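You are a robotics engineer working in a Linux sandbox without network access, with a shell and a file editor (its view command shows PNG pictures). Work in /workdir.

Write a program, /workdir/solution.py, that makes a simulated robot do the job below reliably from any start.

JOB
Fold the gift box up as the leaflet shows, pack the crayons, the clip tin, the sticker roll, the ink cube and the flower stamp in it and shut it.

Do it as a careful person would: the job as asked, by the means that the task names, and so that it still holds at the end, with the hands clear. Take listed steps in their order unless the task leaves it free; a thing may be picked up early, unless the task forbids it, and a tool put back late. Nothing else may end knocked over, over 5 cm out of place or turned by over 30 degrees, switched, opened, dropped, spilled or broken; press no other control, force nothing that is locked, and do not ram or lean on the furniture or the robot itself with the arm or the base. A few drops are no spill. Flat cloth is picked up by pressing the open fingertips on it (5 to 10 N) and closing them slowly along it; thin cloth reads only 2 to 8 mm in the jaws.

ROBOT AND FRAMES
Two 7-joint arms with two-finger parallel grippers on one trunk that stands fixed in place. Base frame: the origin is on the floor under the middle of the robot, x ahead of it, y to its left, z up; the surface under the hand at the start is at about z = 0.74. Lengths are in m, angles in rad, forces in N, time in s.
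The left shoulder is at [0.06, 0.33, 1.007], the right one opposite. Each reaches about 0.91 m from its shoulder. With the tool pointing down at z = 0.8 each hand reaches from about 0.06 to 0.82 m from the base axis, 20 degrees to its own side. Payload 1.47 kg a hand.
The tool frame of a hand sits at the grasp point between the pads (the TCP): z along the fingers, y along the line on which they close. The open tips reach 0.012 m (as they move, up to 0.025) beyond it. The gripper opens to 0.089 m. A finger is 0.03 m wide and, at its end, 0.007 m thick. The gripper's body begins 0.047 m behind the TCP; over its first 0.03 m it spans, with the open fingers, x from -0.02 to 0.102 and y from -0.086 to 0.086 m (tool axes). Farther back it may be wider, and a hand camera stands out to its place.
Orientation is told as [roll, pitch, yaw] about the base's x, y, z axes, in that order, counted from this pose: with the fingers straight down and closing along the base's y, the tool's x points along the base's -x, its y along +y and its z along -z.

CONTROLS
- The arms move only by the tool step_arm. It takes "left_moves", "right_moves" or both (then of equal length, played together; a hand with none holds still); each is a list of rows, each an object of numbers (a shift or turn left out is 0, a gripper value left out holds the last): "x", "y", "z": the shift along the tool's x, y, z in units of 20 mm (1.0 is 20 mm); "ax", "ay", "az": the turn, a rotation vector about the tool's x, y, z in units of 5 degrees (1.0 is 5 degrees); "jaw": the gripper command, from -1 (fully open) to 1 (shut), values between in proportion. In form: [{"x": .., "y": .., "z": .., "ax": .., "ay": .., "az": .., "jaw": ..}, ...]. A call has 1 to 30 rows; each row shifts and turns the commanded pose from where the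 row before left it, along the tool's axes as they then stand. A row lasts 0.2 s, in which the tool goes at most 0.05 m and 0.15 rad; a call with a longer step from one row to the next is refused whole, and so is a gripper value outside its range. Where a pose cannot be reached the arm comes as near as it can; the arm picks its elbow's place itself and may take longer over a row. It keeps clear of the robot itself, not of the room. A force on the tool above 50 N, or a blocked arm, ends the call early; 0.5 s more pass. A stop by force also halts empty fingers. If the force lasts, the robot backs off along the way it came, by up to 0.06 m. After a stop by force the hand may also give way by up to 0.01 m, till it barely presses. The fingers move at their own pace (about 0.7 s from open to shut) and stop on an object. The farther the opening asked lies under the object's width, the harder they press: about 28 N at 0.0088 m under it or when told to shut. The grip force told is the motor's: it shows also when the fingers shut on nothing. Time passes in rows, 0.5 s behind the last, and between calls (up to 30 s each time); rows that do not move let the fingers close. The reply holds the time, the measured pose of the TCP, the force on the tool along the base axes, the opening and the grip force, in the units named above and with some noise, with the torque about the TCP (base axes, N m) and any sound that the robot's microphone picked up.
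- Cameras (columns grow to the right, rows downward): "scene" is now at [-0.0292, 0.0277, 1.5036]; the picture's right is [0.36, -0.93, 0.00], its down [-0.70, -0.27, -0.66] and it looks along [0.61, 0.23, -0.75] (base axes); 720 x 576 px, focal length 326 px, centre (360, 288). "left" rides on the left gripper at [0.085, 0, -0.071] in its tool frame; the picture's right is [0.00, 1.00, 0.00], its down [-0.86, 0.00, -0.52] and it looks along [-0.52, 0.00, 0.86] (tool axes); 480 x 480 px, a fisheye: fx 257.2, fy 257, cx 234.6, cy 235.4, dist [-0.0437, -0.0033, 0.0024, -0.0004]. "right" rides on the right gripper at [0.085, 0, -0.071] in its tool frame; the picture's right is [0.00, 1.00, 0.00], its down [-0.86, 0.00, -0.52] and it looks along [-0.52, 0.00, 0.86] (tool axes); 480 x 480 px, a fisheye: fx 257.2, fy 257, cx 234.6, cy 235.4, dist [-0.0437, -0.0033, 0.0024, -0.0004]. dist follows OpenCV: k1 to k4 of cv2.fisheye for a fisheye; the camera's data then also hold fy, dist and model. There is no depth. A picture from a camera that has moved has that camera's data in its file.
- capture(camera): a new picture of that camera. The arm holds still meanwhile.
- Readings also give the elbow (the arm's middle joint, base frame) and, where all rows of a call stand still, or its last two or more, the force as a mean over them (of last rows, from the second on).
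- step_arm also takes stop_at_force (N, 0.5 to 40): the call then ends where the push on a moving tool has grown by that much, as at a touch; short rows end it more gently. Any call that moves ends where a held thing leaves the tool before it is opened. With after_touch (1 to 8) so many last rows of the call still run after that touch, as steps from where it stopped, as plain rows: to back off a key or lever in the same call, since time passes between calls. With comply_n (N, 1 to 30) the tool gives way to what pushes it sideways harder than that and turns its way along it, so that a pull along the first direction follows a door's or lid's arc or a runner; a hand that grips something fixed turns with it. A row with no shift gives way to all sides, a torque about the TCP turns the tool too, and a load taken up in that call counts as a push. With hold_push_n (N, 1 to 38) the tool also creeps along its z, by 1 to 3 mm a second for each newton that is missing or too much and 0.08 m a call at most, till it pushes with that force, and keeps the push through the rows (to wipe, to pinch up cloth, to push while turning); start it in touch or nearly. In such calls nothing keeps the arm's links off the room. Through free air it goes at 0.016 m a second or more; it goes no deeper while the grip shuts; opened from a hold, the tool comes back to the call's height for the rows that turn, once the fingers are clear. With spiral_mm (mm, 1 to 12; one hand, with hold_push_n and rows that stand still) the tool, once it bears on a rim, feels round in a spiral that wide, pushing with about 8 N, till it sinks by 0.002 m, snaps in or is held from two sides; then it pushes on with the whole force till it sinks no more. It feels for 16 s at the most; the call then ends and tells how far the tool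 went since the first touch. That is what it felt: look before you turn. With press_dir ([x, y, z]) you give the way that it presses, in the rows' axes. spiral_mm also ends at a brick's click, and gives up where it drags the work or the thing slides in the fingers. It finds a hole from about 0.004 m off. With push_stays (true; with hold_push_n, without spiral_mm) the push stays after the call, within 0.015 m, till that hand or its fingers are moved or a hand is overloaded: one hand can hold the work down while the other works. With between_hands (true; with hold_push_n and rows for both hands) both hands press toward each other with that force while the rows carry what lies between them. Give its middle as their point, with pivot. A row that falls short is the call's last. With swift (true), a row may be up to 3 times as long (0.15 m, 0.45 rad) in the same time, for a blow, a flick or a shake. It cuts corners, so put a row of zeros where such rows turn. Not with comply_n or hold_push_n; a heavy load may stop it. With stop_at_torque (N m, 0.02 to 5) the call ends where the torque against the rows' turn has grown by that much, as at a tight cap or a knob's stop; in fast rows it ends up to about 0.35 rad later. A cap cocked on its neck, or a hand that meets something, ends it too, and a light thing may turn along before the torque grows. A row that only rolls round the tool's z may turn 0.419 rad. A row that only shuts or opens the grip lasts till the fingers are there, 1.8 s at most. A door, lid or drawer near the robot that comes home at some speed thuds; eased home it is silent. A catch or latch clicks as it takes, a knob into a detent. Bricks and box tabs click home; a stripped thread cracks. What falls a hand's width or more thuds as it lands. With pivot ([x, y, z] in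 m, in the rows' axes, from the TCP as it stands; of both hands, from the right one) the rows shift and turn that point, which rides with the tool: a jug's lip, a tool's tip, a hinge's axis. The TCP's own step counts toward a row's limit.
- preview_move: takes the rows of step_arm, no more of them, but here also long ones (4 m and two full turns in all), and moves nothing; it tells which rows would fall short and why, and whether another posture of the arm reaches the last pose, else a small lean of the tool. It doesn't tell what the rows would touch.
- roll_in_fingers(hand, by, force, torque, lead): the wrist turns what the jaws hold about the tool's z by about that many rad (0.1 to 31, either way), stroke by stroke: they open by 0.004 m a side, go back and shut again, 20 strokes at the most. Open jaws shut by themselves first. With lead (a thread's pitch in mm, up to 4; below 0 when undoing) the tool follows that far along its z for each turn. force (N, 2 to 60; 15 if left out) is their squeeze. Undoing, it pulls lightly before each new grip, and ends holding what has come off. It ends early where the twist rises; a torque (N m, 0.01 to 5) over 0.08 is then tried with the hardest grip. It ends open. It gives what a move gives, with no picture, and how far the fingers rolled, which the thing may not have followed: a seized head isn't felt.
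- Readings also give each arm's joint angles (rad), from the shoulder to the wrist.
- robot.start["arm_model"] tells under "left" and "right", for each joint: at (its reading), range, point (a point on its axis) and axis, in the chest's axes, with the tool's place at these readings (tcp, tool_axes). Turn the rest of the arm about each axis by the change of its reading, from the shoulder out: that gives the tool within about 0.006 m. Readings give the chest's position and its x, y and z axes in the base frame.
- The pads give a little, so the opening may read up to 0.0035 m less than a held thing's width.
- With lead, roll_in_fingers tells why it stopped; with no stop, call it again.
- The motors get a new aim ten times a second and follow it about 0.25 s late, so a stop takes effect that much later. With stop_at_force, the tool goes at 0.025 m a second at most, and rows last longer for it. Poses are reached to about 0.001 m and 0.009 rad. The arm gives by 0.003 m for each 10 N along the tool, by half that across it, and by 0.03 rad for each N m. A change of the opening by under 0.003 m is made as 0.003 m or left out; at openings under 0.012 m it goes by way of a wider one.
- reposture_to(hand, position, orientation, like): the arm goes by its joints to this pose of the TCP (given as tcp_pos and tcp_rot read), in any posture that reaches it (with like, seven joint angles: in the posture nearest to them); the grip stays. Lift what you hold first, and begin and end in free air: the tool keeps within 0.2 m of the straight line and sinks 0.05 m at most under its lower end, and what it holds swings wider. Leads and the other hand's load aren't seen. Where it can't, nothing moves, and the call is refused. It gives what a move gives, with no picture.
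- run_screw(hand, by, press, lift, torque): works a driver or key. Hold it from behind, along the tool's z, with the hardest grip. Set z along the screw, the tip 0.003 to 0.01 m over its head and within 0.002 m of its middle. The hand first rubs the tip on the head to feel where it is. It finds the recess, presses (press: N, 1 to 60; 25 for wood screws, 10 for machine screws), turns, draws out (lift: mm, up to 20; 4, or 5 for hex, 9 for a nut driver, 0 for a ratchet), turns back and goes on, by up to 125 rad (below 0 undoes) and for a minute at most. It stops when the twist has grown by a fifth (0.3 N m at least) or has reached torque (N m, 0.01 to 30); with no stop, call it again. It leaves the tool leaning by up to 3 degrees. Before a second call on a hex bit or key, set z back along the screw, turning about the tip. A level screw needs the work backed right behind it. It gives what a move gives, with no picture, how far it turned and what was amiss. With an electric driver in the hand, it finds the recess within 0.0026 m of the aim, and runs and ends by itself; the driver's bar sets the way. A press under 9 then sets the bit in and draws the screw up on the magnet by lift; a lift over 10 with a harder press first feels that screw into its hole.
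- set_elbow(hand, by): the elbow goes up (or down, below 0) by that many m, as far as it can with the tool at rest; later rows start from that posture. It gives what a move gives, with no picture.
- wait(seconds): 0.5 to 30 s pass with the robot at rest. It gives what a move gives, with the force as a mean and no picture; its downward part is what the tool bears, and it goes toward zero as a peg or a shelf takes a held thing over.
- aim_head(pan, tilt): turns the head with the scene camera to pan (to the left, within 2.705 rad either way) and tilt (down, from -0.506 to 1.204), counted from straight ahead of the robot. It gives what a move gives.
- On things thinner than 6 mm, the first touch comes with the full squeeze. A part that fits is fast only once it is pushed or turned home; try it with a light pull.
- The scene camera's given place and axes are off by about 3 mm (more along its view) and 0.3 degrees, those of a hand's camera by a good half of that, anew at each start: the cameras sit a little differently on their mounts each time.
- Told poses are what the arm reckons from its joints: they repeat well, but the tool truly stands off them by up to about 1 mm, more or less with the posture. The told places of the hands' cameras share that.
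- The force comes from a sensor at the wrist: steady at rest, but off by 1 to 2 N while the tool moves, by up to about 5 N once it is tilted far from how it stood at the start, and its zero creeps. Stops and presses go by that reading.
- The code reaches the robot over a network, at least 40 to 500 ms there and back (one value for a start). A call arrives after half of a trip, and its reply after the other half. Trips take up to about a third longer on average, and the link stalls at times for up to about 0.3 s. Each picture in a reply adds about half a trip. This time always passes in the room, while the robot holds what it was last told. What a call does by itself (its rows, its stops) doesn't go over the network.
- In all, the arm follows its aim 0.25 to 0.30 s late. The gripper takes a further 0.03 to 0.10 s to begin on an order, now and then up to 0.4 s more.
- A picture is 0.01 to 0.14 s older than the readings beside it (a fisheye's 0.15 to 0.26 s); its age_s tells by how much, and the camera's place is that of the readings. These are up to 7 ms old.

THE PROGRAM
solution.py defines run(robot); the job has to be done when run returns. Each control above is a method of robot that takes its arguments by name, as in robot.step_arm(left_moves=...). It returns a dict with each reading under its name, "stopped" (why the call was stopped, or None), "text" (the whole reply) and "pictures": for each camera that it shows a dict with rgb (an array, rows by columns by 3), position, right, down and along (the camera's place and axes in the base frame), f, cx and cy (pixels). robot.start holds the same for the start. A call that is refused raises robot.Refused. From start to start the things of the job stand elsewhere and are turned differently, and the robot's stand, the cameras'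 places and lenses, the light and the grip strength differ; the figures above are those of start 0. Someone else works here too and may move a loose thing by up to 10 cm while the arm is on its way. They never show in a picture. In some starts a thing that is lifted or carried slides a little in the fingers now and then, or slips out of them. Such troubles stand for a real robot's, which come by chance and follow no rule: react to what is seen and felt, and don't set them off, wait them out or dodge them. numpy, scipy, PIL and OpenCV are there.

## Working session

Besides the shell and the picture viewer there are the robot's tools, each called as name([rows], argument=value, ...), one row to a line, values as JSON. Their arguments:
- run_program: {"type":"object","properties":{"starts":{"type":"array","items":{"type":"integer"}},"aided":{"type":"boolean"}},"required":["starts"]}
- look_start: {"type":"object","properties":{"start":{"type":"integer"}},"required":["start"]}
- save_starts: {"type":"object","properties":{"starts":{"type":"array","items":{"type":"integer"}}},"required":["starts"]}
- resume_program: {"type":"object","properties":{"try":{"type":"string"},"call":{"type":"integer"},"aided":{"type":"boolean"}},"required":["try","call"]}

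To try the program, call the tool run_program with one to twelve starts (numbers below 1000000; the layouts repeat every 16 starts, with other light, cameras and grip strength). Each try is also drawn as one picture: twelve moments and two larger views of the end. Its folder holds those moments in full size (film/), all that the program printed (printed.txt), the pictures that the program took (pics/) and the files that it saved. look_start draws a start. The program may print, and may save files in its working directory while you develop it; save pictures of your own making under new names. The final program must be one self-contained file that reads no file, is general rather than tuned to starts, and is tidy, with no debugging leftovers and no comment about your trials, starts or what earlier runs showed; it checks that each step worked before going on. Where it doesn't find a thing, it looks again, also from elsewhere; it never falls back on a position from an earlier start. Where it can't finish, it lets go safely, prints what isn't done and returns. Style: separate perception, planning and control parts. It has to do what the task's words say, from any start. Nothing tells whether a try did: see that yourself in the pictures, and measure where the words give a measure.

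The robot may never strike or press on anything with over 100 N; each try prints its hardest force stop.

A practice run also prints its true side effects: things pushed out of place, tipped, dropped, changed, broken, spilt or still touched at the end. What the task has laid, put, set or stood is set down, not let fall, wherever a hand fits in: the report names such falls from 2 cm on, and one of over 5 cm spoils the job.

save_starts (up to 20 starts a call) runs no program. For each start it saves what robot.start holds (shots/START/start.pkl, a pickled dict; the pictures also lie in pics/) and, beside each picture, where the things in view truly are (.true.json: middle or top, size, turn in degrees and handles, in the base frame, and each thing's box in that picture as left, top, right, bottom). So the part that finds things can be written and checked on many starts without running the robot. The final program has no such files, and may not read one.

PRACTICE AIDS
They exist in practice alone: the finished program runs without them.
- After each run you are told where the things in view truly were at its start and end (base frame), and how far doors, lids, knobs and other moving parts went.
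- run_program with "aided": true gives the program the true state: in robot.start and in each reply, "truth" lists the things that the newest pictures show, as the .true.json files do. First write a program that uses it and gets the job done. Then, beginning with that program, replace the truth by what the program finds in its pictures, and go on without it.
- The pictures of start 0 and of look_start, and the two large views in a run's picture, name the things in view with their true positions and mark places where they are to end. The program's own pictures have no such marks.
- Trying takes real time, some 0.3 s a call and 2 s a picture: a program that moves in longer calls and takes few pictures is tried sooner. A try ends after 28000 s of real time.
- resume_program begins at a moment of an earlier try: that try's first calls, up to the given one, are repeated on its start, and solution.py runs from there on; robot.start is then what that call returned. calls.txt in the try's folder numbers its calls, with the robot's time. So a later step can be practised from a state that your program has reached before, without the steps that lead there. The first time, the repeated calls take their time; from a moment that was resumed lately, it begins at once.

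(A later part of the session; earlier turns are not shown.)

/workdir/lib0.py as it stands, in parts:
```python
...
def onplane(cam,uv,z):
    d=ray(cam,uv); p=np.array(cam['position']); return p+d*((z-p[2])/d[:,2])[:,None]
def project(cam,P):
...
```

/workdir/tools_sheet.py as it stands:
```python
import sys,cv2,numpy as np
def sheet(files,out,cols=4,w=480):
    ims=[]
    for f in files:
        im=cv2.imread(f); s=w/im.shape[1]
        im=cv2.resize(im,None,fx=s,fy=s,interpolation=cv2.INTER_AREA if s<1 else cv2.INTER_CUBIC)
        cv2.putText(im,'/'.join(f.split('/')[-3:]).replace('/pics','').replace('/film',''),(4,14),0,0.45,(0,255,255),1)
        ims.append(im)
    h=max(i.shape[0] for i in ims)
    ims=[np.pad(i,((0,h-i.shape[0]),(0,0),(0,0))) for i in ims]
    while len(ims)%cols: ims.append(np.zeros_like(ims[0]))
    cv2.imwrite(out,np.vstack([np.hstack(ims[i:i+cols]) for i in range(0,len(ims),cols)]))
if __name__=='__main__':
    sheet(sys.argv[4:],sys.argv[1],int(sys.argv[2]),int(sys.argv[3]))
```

View /workdir/tmp/a.png

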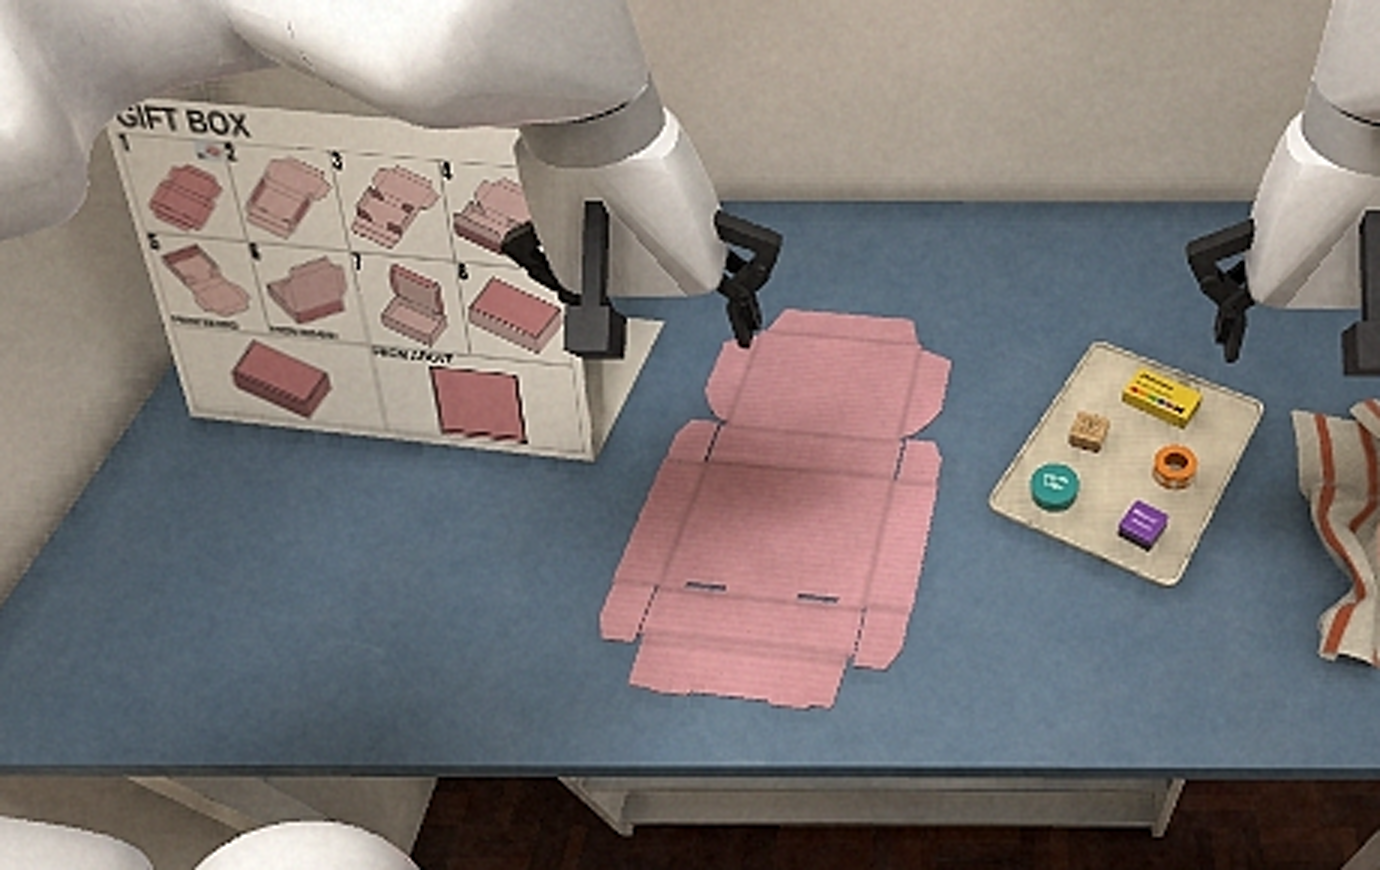

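```bash
cd /workdir; python3 - <<'E'
from lib0 import *
d=pickle.load(open('shots/13/start.pkl','rb'))
c=d['pictures']['scene']
print(onplane(c,[[83,268],[20+592/3,130+458/3],[20+662/3,130+322/3]],0.74))
print(onplane(c,[[20+110/3,130+110/3]],1.0))
print('table',onplane(c,[[20,130+765/3],[480,130+770/3],[300,130+203/3]],0.74))
E
cat > solution.py <<'E'
import numpy as np, cv2, pickle, json, time
from scipy.spatial.transform import Rotation as Rot
R0=np.diag([-1.,1.,-1.])
def rpy2R(r): return Rot.from_euler('xyz',r).as_matrix()@R0
def run(robot):
    st={'r':robot.start}
    def pose(h): return np.array(st['r'][h+'_tcp_pos']),rpy2R(st['r'][h+'_tcp_rot'])
    def move(h,p,R,jaw=None):
        p0,Ra=pose(h); p=np.array(p)
        rv=Rot.from_matrix(Ra.T@R).as_rotvec()
        n=int(max(np.linalg.norm(p-p0)/0.04,np.linalg.norm(rv)/0.13))+1
        rows=[]; Rc=Ra
        for i in range(n):
            d=Rc.T@(p-p0)/n/0.02; a=np.degrees(rv/n)/5
            row=dict(x=d[0],y=d[1],z=d[2],ax=a[0],ay=a[1],az=a[2])
            if jaw is not None: row['jaw']=jaw
            rows.append({k:float(v) for k,v in row.items()}); Rc=Rc@Rot.from_rotvec(rv/n).as_matrix()
        st['r']=robot.step_arm(**{h+'_moves':rows})
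        print(p,st['r']['text'],list(st['r']['pictures']))
    def cap(c):
        r=robot.capture(camera=c); print(list(r.keys()))
    # camera level, looking along +x
    R=rpy2R([0,-0.75,0])
    move('left',[0.40,0.58,1.0],R); cap('left')
    for y in (0.66,0.58,0.50):
        for z in (0.92,0.86):
            move('left',[0.48,y,z],R); cap('left')
    move('left',[0.42,0.5,1.0],R)
    move('left',[0.45,0.22,0.95],rpy2R([0,0.5,0])); cap('left')
    move('left',[0.35,0.22,0.85],rpy2R([0,0.5,0]),1); cap('left')
    move('left',[0.55,0.22,0.85],rpy2R([0,0.5,0]),1); cap('left'); cap('scene')
E
```

```text
[[0.60218711 0.84034605 0.74      ]
 [0.54689851 0.41862782 0.74      ]
 [0.73304729 0.39103441 0.74      ]]
[[0.73032909 0.79550781 1.        ]]
table [[ 0.24137979  0.80709403  0.74      ]
 [ 0.23878554 -0.28349278  0.74      ]
 [ 0.935486    0.21951866  0.74      ]]
```

run_program(starts=[13])

```text
start 13: the program ran to its end; ended at 30 s after 22 calls; force stops 0; side effects: none; picture: runs/002_start13/film.png
truly, at the start (base frame, m): gift box middle [0.464, 0.218, 0.741], turned -97.0 degrees; crayons middle [0.618, -0.143, 0.753], turned -122.0 degrees; gift box inside top [0.466, 0.218, 0.743], turned -97.0 degrees; clip tin middle [0.506, -0.033, 0.753], turned -108.0 degrees; sticker roll middle [0.53, -0.148, 0.753], turned -118.0 degrees; ink cube middle [0.464, -0.113, 0.753], turned -124.0 degrees; flower stamp middle [0.572, -0.068, 0.754], turned -110.0 degrees; gift box front wall middle [0.372, 0.229, 0.741], turned to -0.0 degrees (shut 90.0, open 0.0); gift box left side middle [0.477, 0.331, 0.741], turned to 0.0 degrees (shut 90.0, open 0.0); gift box wall top middle [0.347, 0.232, 0.741], turned to -0.0 degrees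 (shut 90.0, open 0.0); gift box back wall middle [0.557, 0.208, 0.741], turned to -0.0 degrees (shut 90.0, open 0.0); gift box inner wall middle [0.323, 0.234, 0.741], turned to 0.0 degrees (shut 90.0, open 0.0); gift box left front ear middle [0.382, 0.341, 0.741], turned to -0.0 degrees (shut 90.0, open 0.0); gift box right side middle [0.451, 0.106, 0.741], turned to 0.0 degrees (shut 90.0, open 0.0); gift box left back ear middle [0.569, 0.32, 0.741], turned to 0.0 degrees (shut 90.0, open 0.0); gift box right front ear middle [0.357, 0.117, 0.741], turned to -0.0 degrees (shut 90.0, open 0.0)
truly, at the end (base frame, m): gift box middle [0.464, 0.218, 0.741], turned -97.0 degrees; crayons middle [0.618, -0.143, 0.753], turned -122.0 degrees; gift box inside top [0.466, 0.218, 0.743], turned -97.0 degrees; clip tin middle [0.506, -0.033, 0.753], turned -108.0 degrees; sticker roll middle [0.53, -0.148, 0.753], turned -118.0 degrees; ink cube middle [0.464, -0.113, 0.753], turned -124.0 degrees; flower stamp middle [0.572, -0.068, 0.754], turned -110.0 degrees; gift box back wall middle [0.557, 0.208, 0.741], turned to -0.0 degrees (shut 90.0, open 0.0); gift box lid middle [0.644, 0.198, 0.741], turned to 0.0 degrees (shut 90.0, open 0.0); gift box left back ear middle [0.569, 0.32, 0.741], turned to 0.0 degrees (shut 90.0, open 0.0); gift box right back ear middle [0.543, 0.095, 0.741], turned to 0.0 degrees (shut 90.0, open 0.0); gift box left side middle [0.477, 0.331, 0.741], turned to 0.0 degrees (shut 90.0, open 0.0); gift box left lid wing middle [0.659, 0.3, 0.741], turned to 0.0 degrees (shut 90.0, open 0.0); gift box right side middle [0.451, 0.106, 0.741], turned to 0.0 degrees (shut 90.0, open 0.0); gift box right lid wing middle [0.635, 0.095, 0.741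], turned to 0.0 degrees (shut 90.0, open 0.0); gift box front wall middle [0.372, 0.229, 0.741], turned to -0.0 degrees (shut 90.0, open 0.0)
truly, parts that move: gift box front wall turns from 90 (shut) to 0 (open) degrees: -0 at the start, -0 to -0 on the way, -0 at the end; gift box left side turns from 90 (shut) to 0 (open) degrees: 0 at the start, 0 to 0 on the way, 0 at the end; gift box wall top turns from 90 (shut) to 0 (open) degrees: -0 at the start, -0 to -0 on the way, -0 at the end; gift box back wall turns from 90 (shut) to 0 (open) degrees: -0 at the start, -0 to -0 on the way, -0 at the end; gift box inner wall turns from 90 (shut) to 0 (open) degrees: 0 at the start, 0 to 0 on the way, 0 at the end; gift box left front ear turns from 90 (shut) to 0 (open) degrees: -0 at the start, -0 to -0 on the way, -0 at the end; gift box right side turns from 90 (shut) to 0 (open) degrees: 0 at the start, 0 to 0 on the way, 0 at the end; gift box left back ear turns from 90 (shut) to 0 (open) degrees: 0 at the start, 0 to 0 on the way, 0 at the end
-0.02, 0.01, 0.0]
left_opening: 0.0888
left_gripper_force: 0.0
left_joint angles: [2.227, -0.73, -1.691, 1.791, -0.422, 1.719, -2.438]
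left_elbow: [0.2228, 0.4569, 1.2208]
right_tcp_pos: [0.4233, -0.1866, 1.0392]
right_tcp_rot: [0.0, 0.0, 0.0]
right_ft_force: [0.0, 0.2, -0.1]
right_moment: [-0.03, 0.01, 0.0]
right_opening: 0.0888
right_gripper_force: 0.0
right_joint angles: [1.417, -0.496, -0.845, 2.124, -0.372, 1.377, -2.431]
right_elbow: [0.0819, -0.444, 1.281]
left joints allow a turn about the tool's z of: [1.396, -5.934]
chest position: [-0.0, 0.0001, 1.0069]
chest axes: [[1.0, -0.0001, 0.0], [0.0001, 1.0, -0.0001], [0.0, 0.0001, 1.0]]
head pan, tilt: [0.002, 0.937] []
['stopped', 'text', 'taken', 'pictures']
[0.35 0.22 0.85] time_s: 25.0
left_tcp_pos: [0.3508, 0.2199, 0.8492]
left_tcp_rot: [-0.007, 0.494, -0.003]
left_ft_force: [-0.2, 0.0, -0.3]
left_moment: [-0.01, 0.0, 0.0]
left_opening: 0.0
left_gripper_force: 22.1
left_joint angles: [1.941, -0.749, -1.573, 2.321, -0.501, 1.368, -2.356]
left_elbow: [0.1811, 0.4971, 1.2219]
right_tcp_pos: [0.4234, -0.1865, 1.0392]
right_tcp_rot: [0.0, 0.0, 0.002]
right_ft_force: [0.0, 0.1, 0.0]
right_moment: [-0.01, 0.01, -0.01]
right_opening: 0.0888
right_gripper_force: 0.0
right_joint angles: [1.419, -0.496, -0.846, 2.122, -0.372, 1.377, -2.431]
right_elbow: [0.0819, -0.4431, 1.281]
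left joints allow a turn about the tool's z of: [1.222, -5.934]
chest position: [-0.0, 0.0001, 1.0069]
chest axes: [[1.0, 0.0, 0.0], [0.0, 1.0, -0.0001], [0.0, 0.0001, 1.0]]
head pan, tilt: [0.002, 0.937] []
['stopped', 'text', 'taken', 'pictures']
[0.55 0.22 0.85] time_s: 27.9
left_tcp_pos: [0.5502, 0.2194, 0.8499]
left_tcp_rot: [-0.002, 0.501, 0.0]
left_ft_force: [-0.2, -0.3, -0.3]
left_moment: [0.03, -0.01, -0.03]
left_opening: 0.0
left_gripper_force: 22.7
left_joint angles: [2.597, -0.995, -2.019, 1.431, -0.609, 1.686, -2.515]
left_elbow: [0.3049, 0.423, 1.1469]
right_tcp_pos: [0.4234, -0.1866, 1.0392]
right_tcp_rot: [0.0, 0.0, 0.002]
right_ft_force: [0.3, 0.1, -0.1]
right_moment: [0.0, 0.05, -0.01]
right_opening: 0.0888
right_gripper_force: 0.2
right_joint angles: [1.417, -0.496, -0.845, 2.124, -0.372, 1.377, -2.431]
right_elbow: [0.0819, -0.4431, 1.281]
left joints allow a turn about the tool's z of: [0.698, -5.76]
chest position: [-0.0, -0.0, 1.0069]
chest axes: [[1.0, 0.0, 0.0], [0.0, 1.0, 0.0], [0.0, 0.0, 1.0]]
head pan, tilt: [0.002, 0.937] []
['stopped', 'text', 'taken', 'pictures']
['stopped', 'text', 'taken', 'pictures']
```

```bash
cd /workdir; ls -R runs/002_start13; cat runs/002_start13/calls.txt; head -30 runs/002_start13/printed.txt; python3 tools_sheet.py tmp/s.png 4 480 runs/002_start13/pics/*left.png
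```

```text
runs/002_start13:
calls.txt
film
film.png
pics
printed.txt
solution.py

runs/002_start13/film:
00_0s.png
01_5s.png
02_5s.png
03_12s.png
04_17s.png
05_17s.png
06_22s.png
07_22s.png
08_28s.png
09_29s.png
10_29s.png
11_30s.png

runs/002_start13/pics:
000_left.json
000_left.png
000_right.json
000_right.png
000_scene.json
000_scene.png
002_left.json
002_left.png
005_left.json
005_left.png
007_left.json
007_left.png
009_left.json
009_left.png
012_left.json
012_left.png
014_left.json
014_left.png
016_left.json
016_left.png
021_left.json
021_left.png
023_left.json
023_left.png
026_left.json
026_left.png
027_scene.json
027_scene.png
1 2.6 s step_arm
2 3.2 s capture
3 5.1 s step_arm
4 5.6 s capture
5 7.1 s step_arm
6 7.6 s capture
7 9.4 s step_arm
8 10.0 s capture
9 11.7 s step_arm
10 12.3 s capture
11 14.2 s step_arm
12 14.7 s capture
13 16.5 s step_arm
14 17.2 s capture
15 19.3 s step_arm
16 22.4 s step_arm
17 22.9 s capture
18 25.0 s step_arm
19 25.5 s capture
20 27.9 s step_arm
21 28.4 s capture
22 29.2 s capture
[0.4  0.58 1.  ] time_s: 2.6
left_tcp_pos: [0.4001, 0.5802, 0.9996]
left_tcp_rot: [-0.005, -0.752, -0.002]
left_ft_force: [0.3, -0.1, -0.2]
left_moment: [0.02, 0.03, 0.02]
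left_opening: 0.0888
left_gripper_force: 0.1
left_joint angles: [0.609, -1.607, -1.155, 2.567, -1.281, 1.072, -3.07]
left_elbow: [-0.153, 0.537, 1.0178]
right_tcp_pos: [0.4237, -0.187, 1.039]
right_tcp_rot: [0.0, 0.0, 0.0]
right_ft_force: [0.6, -0.3, -0.2]
right_moment: [0.04, 0.1, 0.0]
right_opening: 0.0888
right_gripper_force: 0.1
right_joint angles: [1.419, -0.496, -0.846, 2.122, -0.372, 1.377, -2.431]
right_elbow: [0.0819, -0.443, 1.2809]
left joints allow a turn about the tool's z of: [0.0, -6.283]
chest position: [-0.0, -0.0001, 1.0069]
chest axes: [[1.0, 0.0001, 0.0], [-0.0001, 1.0, 0.0001], [0.0, -0.0001, 1.0]]
head pan, tilt: [0.0, 0.937] []
['stopped', 'text', 'taken', 'pictures']
[0.48 0.66 0.92] time_s: 5.1
left_tcp_pos: [0.4424, 0.6233, 0.9566]
left_tcp_rot: [-0.002, -0.751, 0.005]
left_ft_force: [-0.1, -0.8, 0.0]
left_moment: [0.08, -0.01, 0.08]
left_opening: 0.0888
left_gripper_force: 0.0
left_joint angles: [0.808, -1.792, -1.269, 2.424, -1.545, 1.189, -3.065]
```

View /workdir/tmp/s.png

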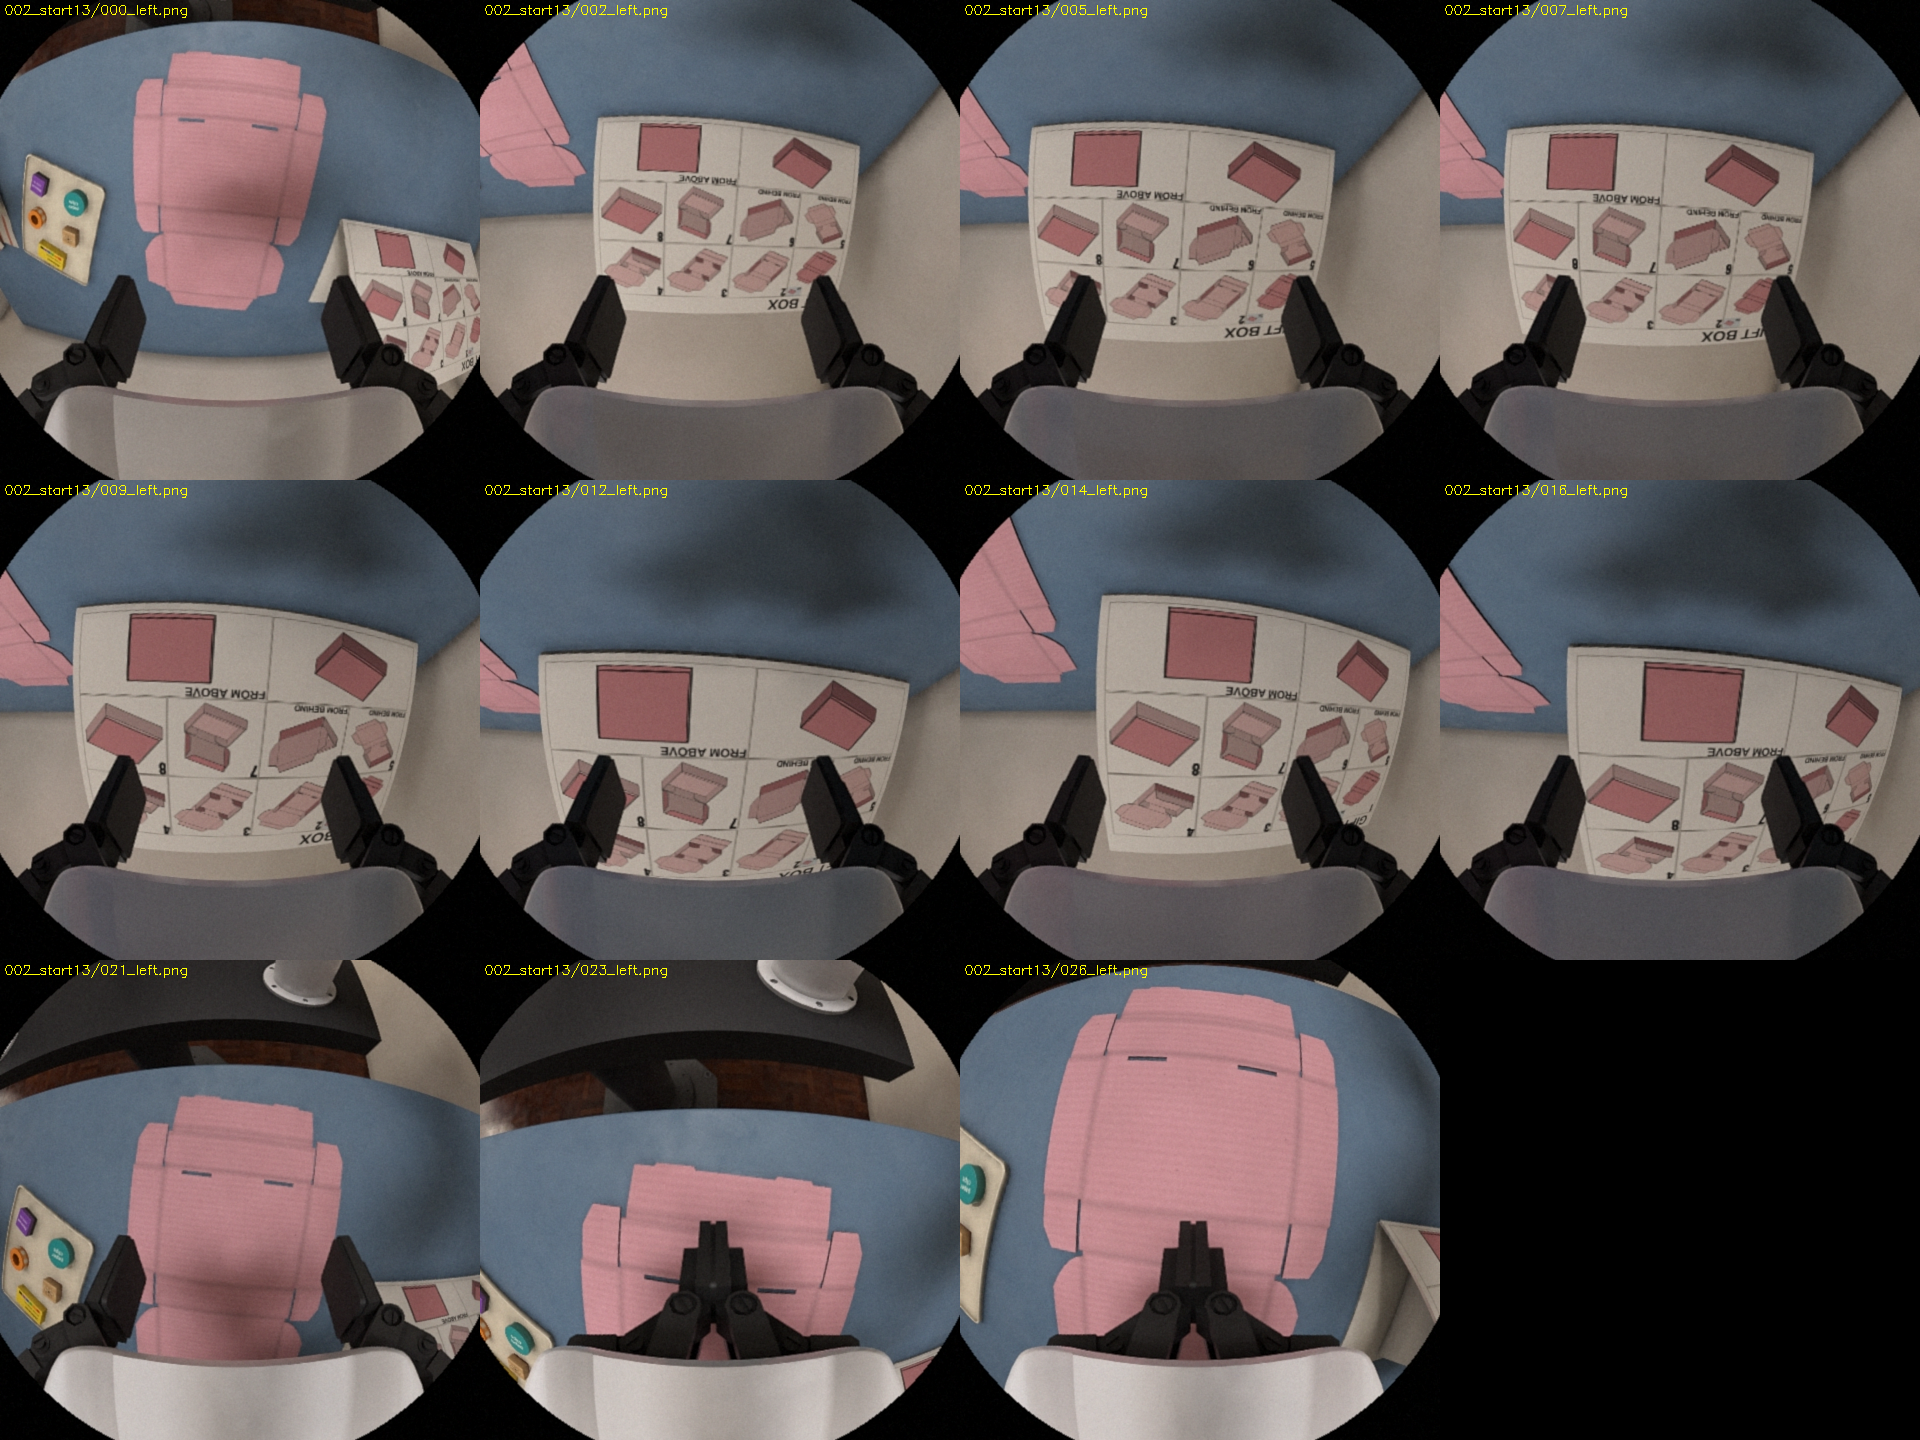

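View /workdir/runs/002_start13/film.png

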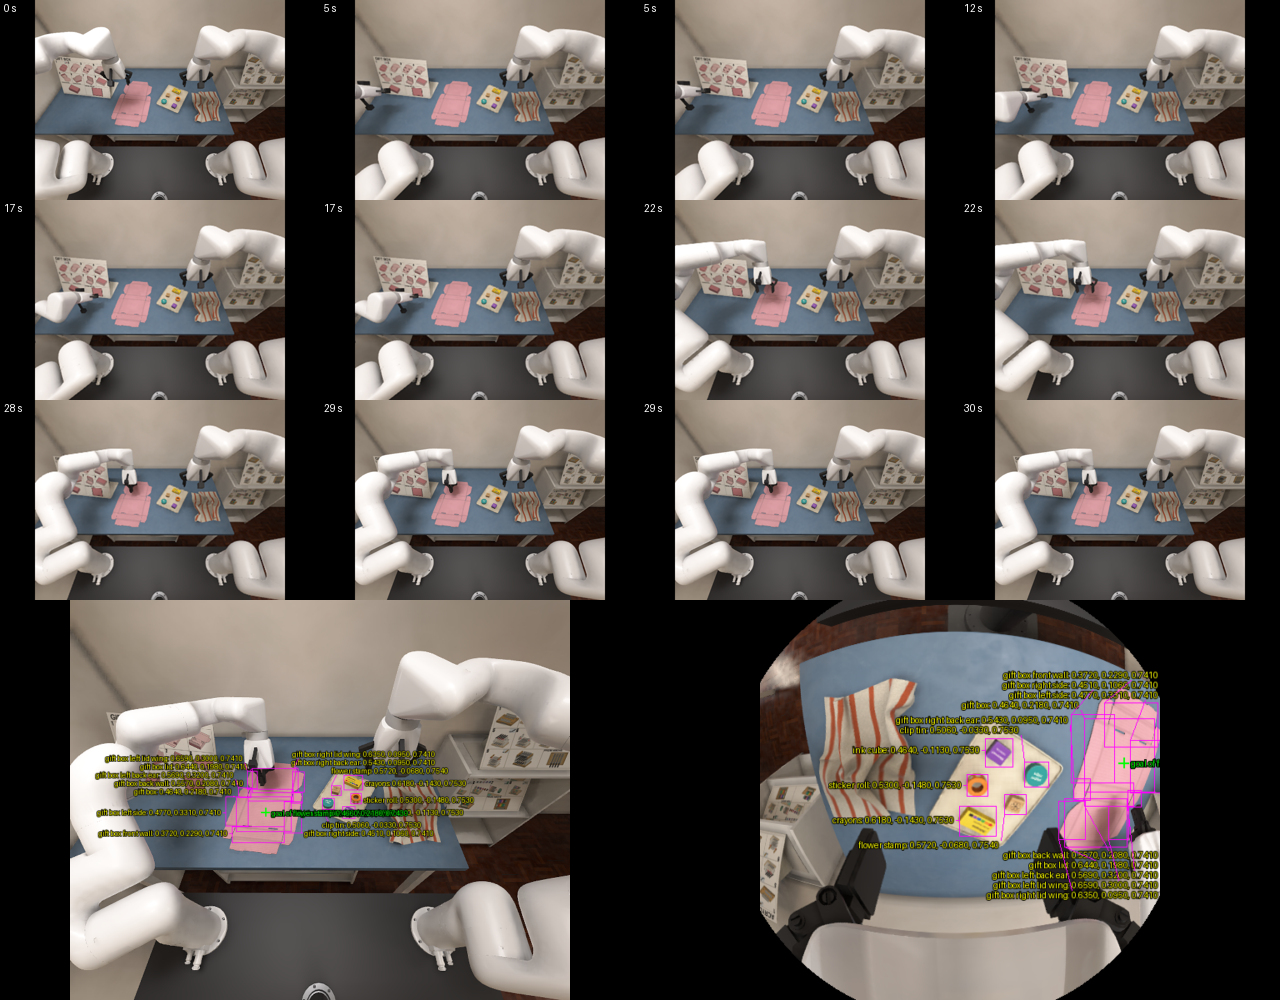

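```bash
cd /workdir; python3 - <<'E'
from lib0 import *
def load(n):
    c=json.load(open(n+'.json')); c['rgb']=cv2.imread(n+'.png'); return c
A=np.array([0.602,0.840,0.74]);B=np.array([0.547,0.4186,0.74])
e=(B-A)/np.linalg.norm(B-A); n=np.array([-e[1],e[0],0]); up=np.array([0,0,0.93])+0.36*n
u,v=np.meshgrid(np.arange(-0.02,0.46,0.0003),np.arange(0.33,0.08,-0.0003))
P=A+u[...,None]*e+v[...,None]*up
out=[]
for k in ['005','014']:
    c=load(f'runs/002_start13/pics/{k}_left')
    m=project(c,P).astype(np.float32)
    out.append(cv2.remap(c['rgb'],m[...,0],m[...,1],cv2.INTER_LANCZOS4))
cv2.imwrite('tmp/a.png',np.vstack(out))
E
```

```text
(no output)
```

View /workdir/tmp/a.png

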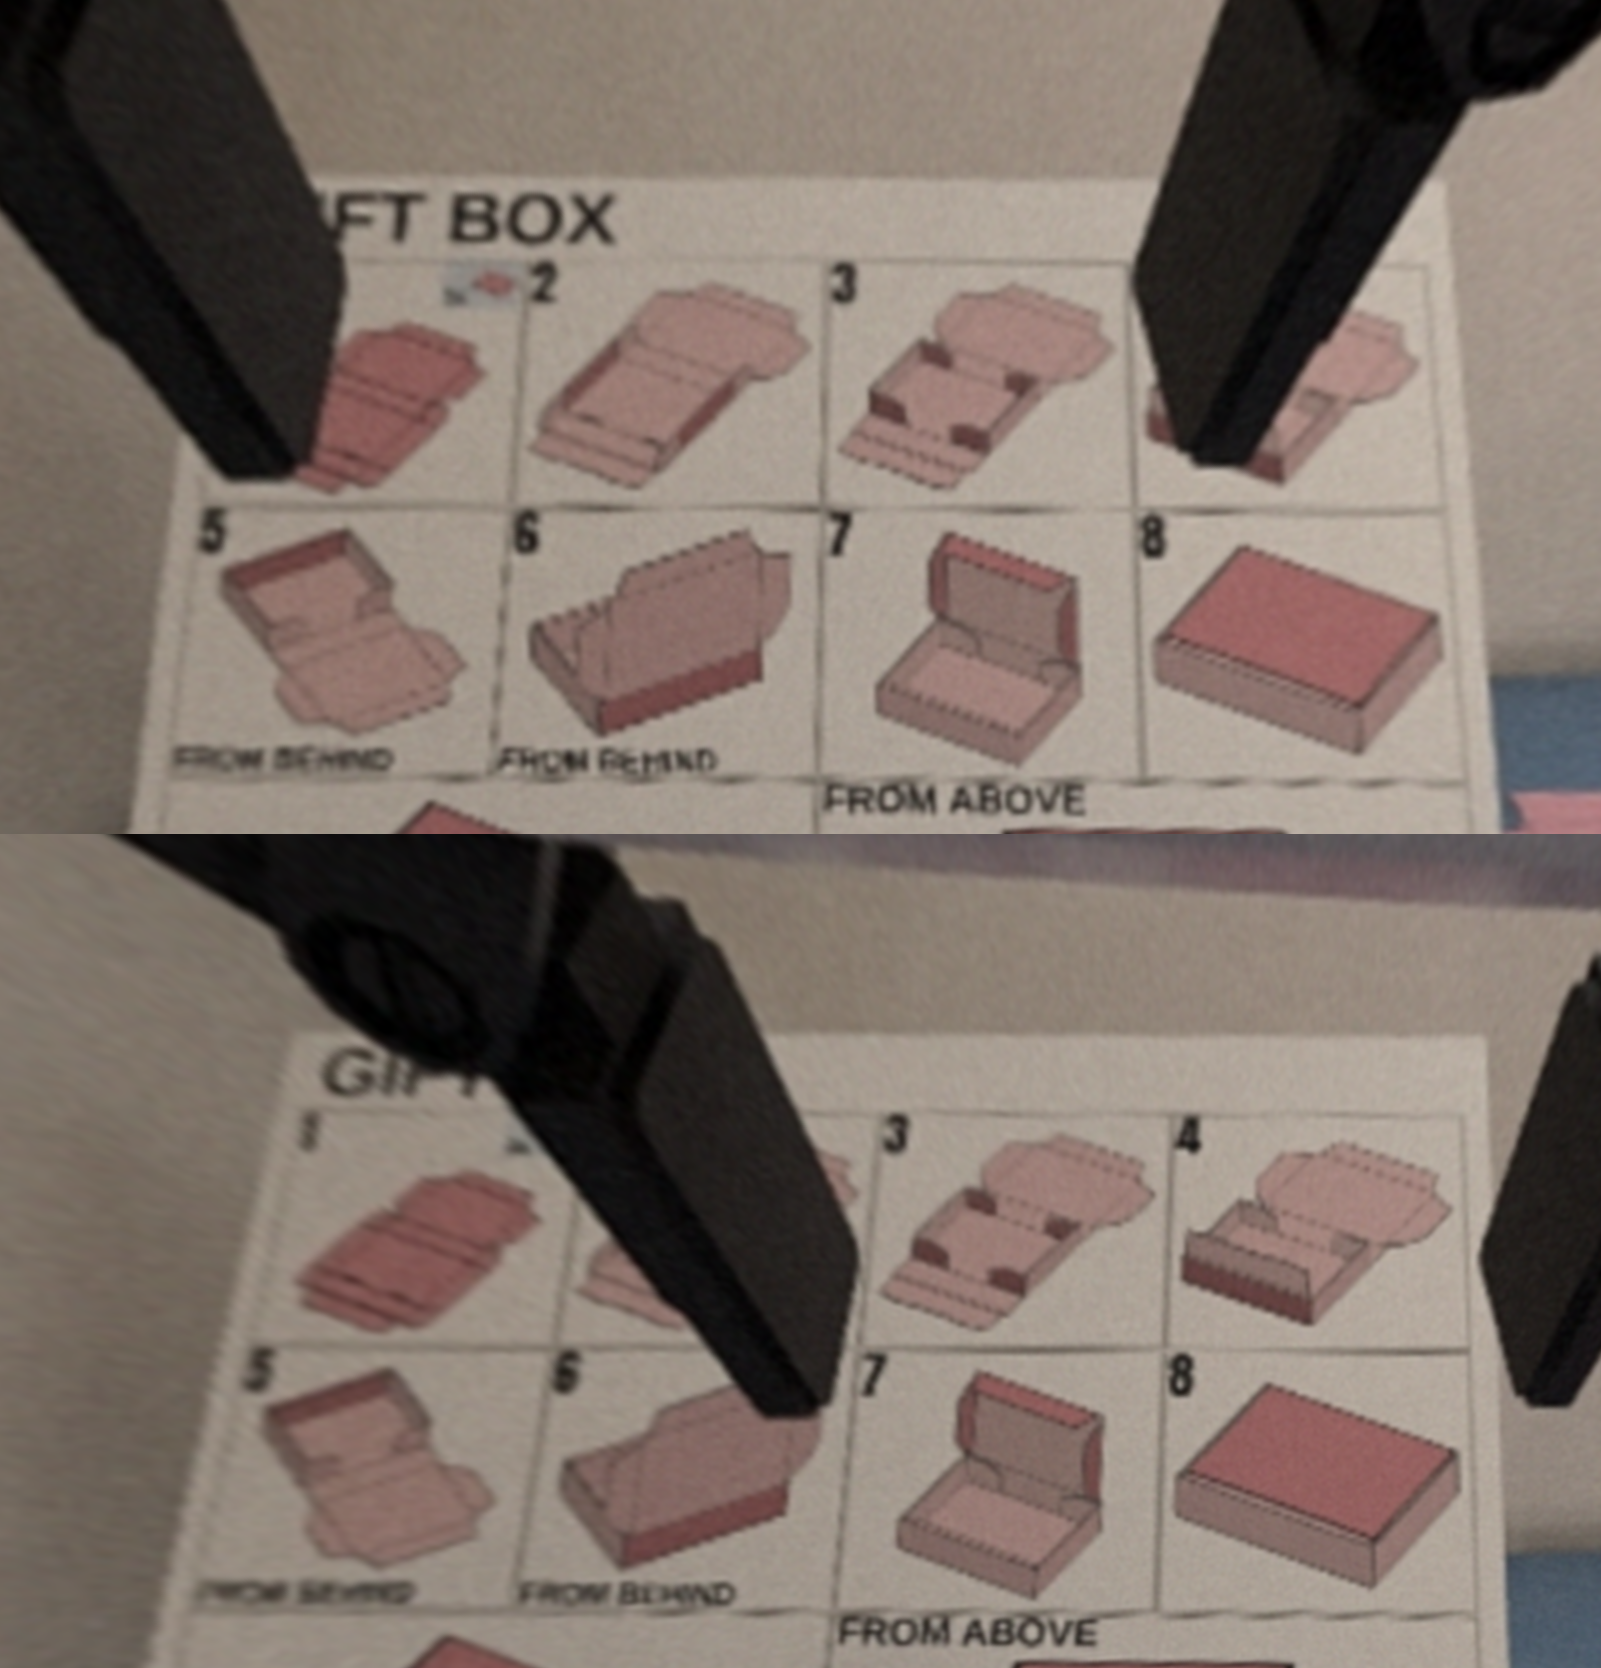

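```bash
cd /workdir; python3 - <<'E'
from lib0 import *
def load(n):
    c=json.load(open(n+'.json')); c['rgb']=cv2.imread(n+'.png'); return c
C=np.array([0.464,0.218,0.7425]); a=np.radians(-7); eu=np.array([np.cos(a),np.sin(a),0]); ev=np.array([-eu[1],eu[0],0])
s=0.0004
v,u=np.meshgrid(np.arange(0.16,-0.16,-s),np.arange(0.31,-0.19,-s))
P=C+u[...,None]*eu+v[...,None]*ev
out=[]
for k in ['000','026']:
    c=load(f'runs/002_start13/pics/{k}_left')
    m=project(c,P).astype(np.float32)
    im=cv2.remap(c['rgb'],m[...,0],m[...,1],cv2.INTER_LANCZOS4)
    for uu in np.arange(-0.18,0.31,0.02):
        y=int((0.31-uu)/s); cv2.line(im,(0,y),(15,y),(0,255,255)); cv2.putText(im,'%d'%round(uu*1000),(16,y+4),0,0.4,(0,255,255))
    for vv in np.arange(-0.14,0.15,0.02):
        x=int((0.16-vv)/s); cv2.line(im,(x,0),(x,15),(0,255,255)); cv2.putText(im,'%d'%round(vv*1000),(x-10,28),0,0.4,(0,255,255))
    out.append(im)
cv2.imwrite('tmp/a.png',np.hstack(out))
# part geometry from the truth of all starts
import collections
acc=collections.defaultdict(list)
for i in range(16):
    T={}
    for c in ['scene','left','right']:
        for t in json.load(open(f'shots/{i}/pics/000_{c}.true.json'))['things']: T[t['name']]=t
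    b=T['gift box']; a=np.radians(b['yaw']+90); M=np.array([[np.cos(a),np.sin(a)],[-np.sin(a),np.cos(a)]])
    for n,t in T.items():
        if 'moves' in t:
            acc[n].append(np.r_[M@(np.array(t['centre'][:2])-b['centre'][:2]),M@(np.array(t['pivot'][:2])-b['centre'][:2]),t['pivot'][2]])
for n,v in acc.items(): print(n,len(v),np.round(np.mean(v,0)*1000,1))
E
```

```text
gift box wall top 15 [-1.182e+02  2.000e-01 -1.148e+02  1.000e-01  7.410e+02]
gift box inner wall 14 [-1.426e+02  0.000e+00 -1.213e+02  1.000e-01  7.410e+02]
gift box front wall 16 [-9.33e+01  1.00e-01 -7.17e+01 -2.00e-01  7.41e+02]
gift box right front ear 14 [ -95.4 -112.9  -68.3 -113.6  741. ]
gift box right side 14 [-3.000e-01 -1.133e+02 -2.000e-01 -9.170e+01  7.410e+02]
gift box left front ear 13 [-95.6 113.1 -68.4 113.9 741. ]
gift box left side 13 [  0.  113.2  -0.   91.6 741. ]
gift box right back ear 6 [  92.6 -112.9   68.1 -113.5  741. ]
gift box right lid wing 2 [ 184.  -103.9  181.4  -87.7  741. ]
gift box back wall 12 [ 9.34e+01 -0.00e+00  7.16e+01  2.00e-01  7.41e+02]
gift box left back ear 9 [ 92.8 113.   68.4 113.8 741. ]
gift box lid 1 [ 1.806e+02  7.000e-01  1.144e+02 -0.000e+00  7.410e+02]
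```

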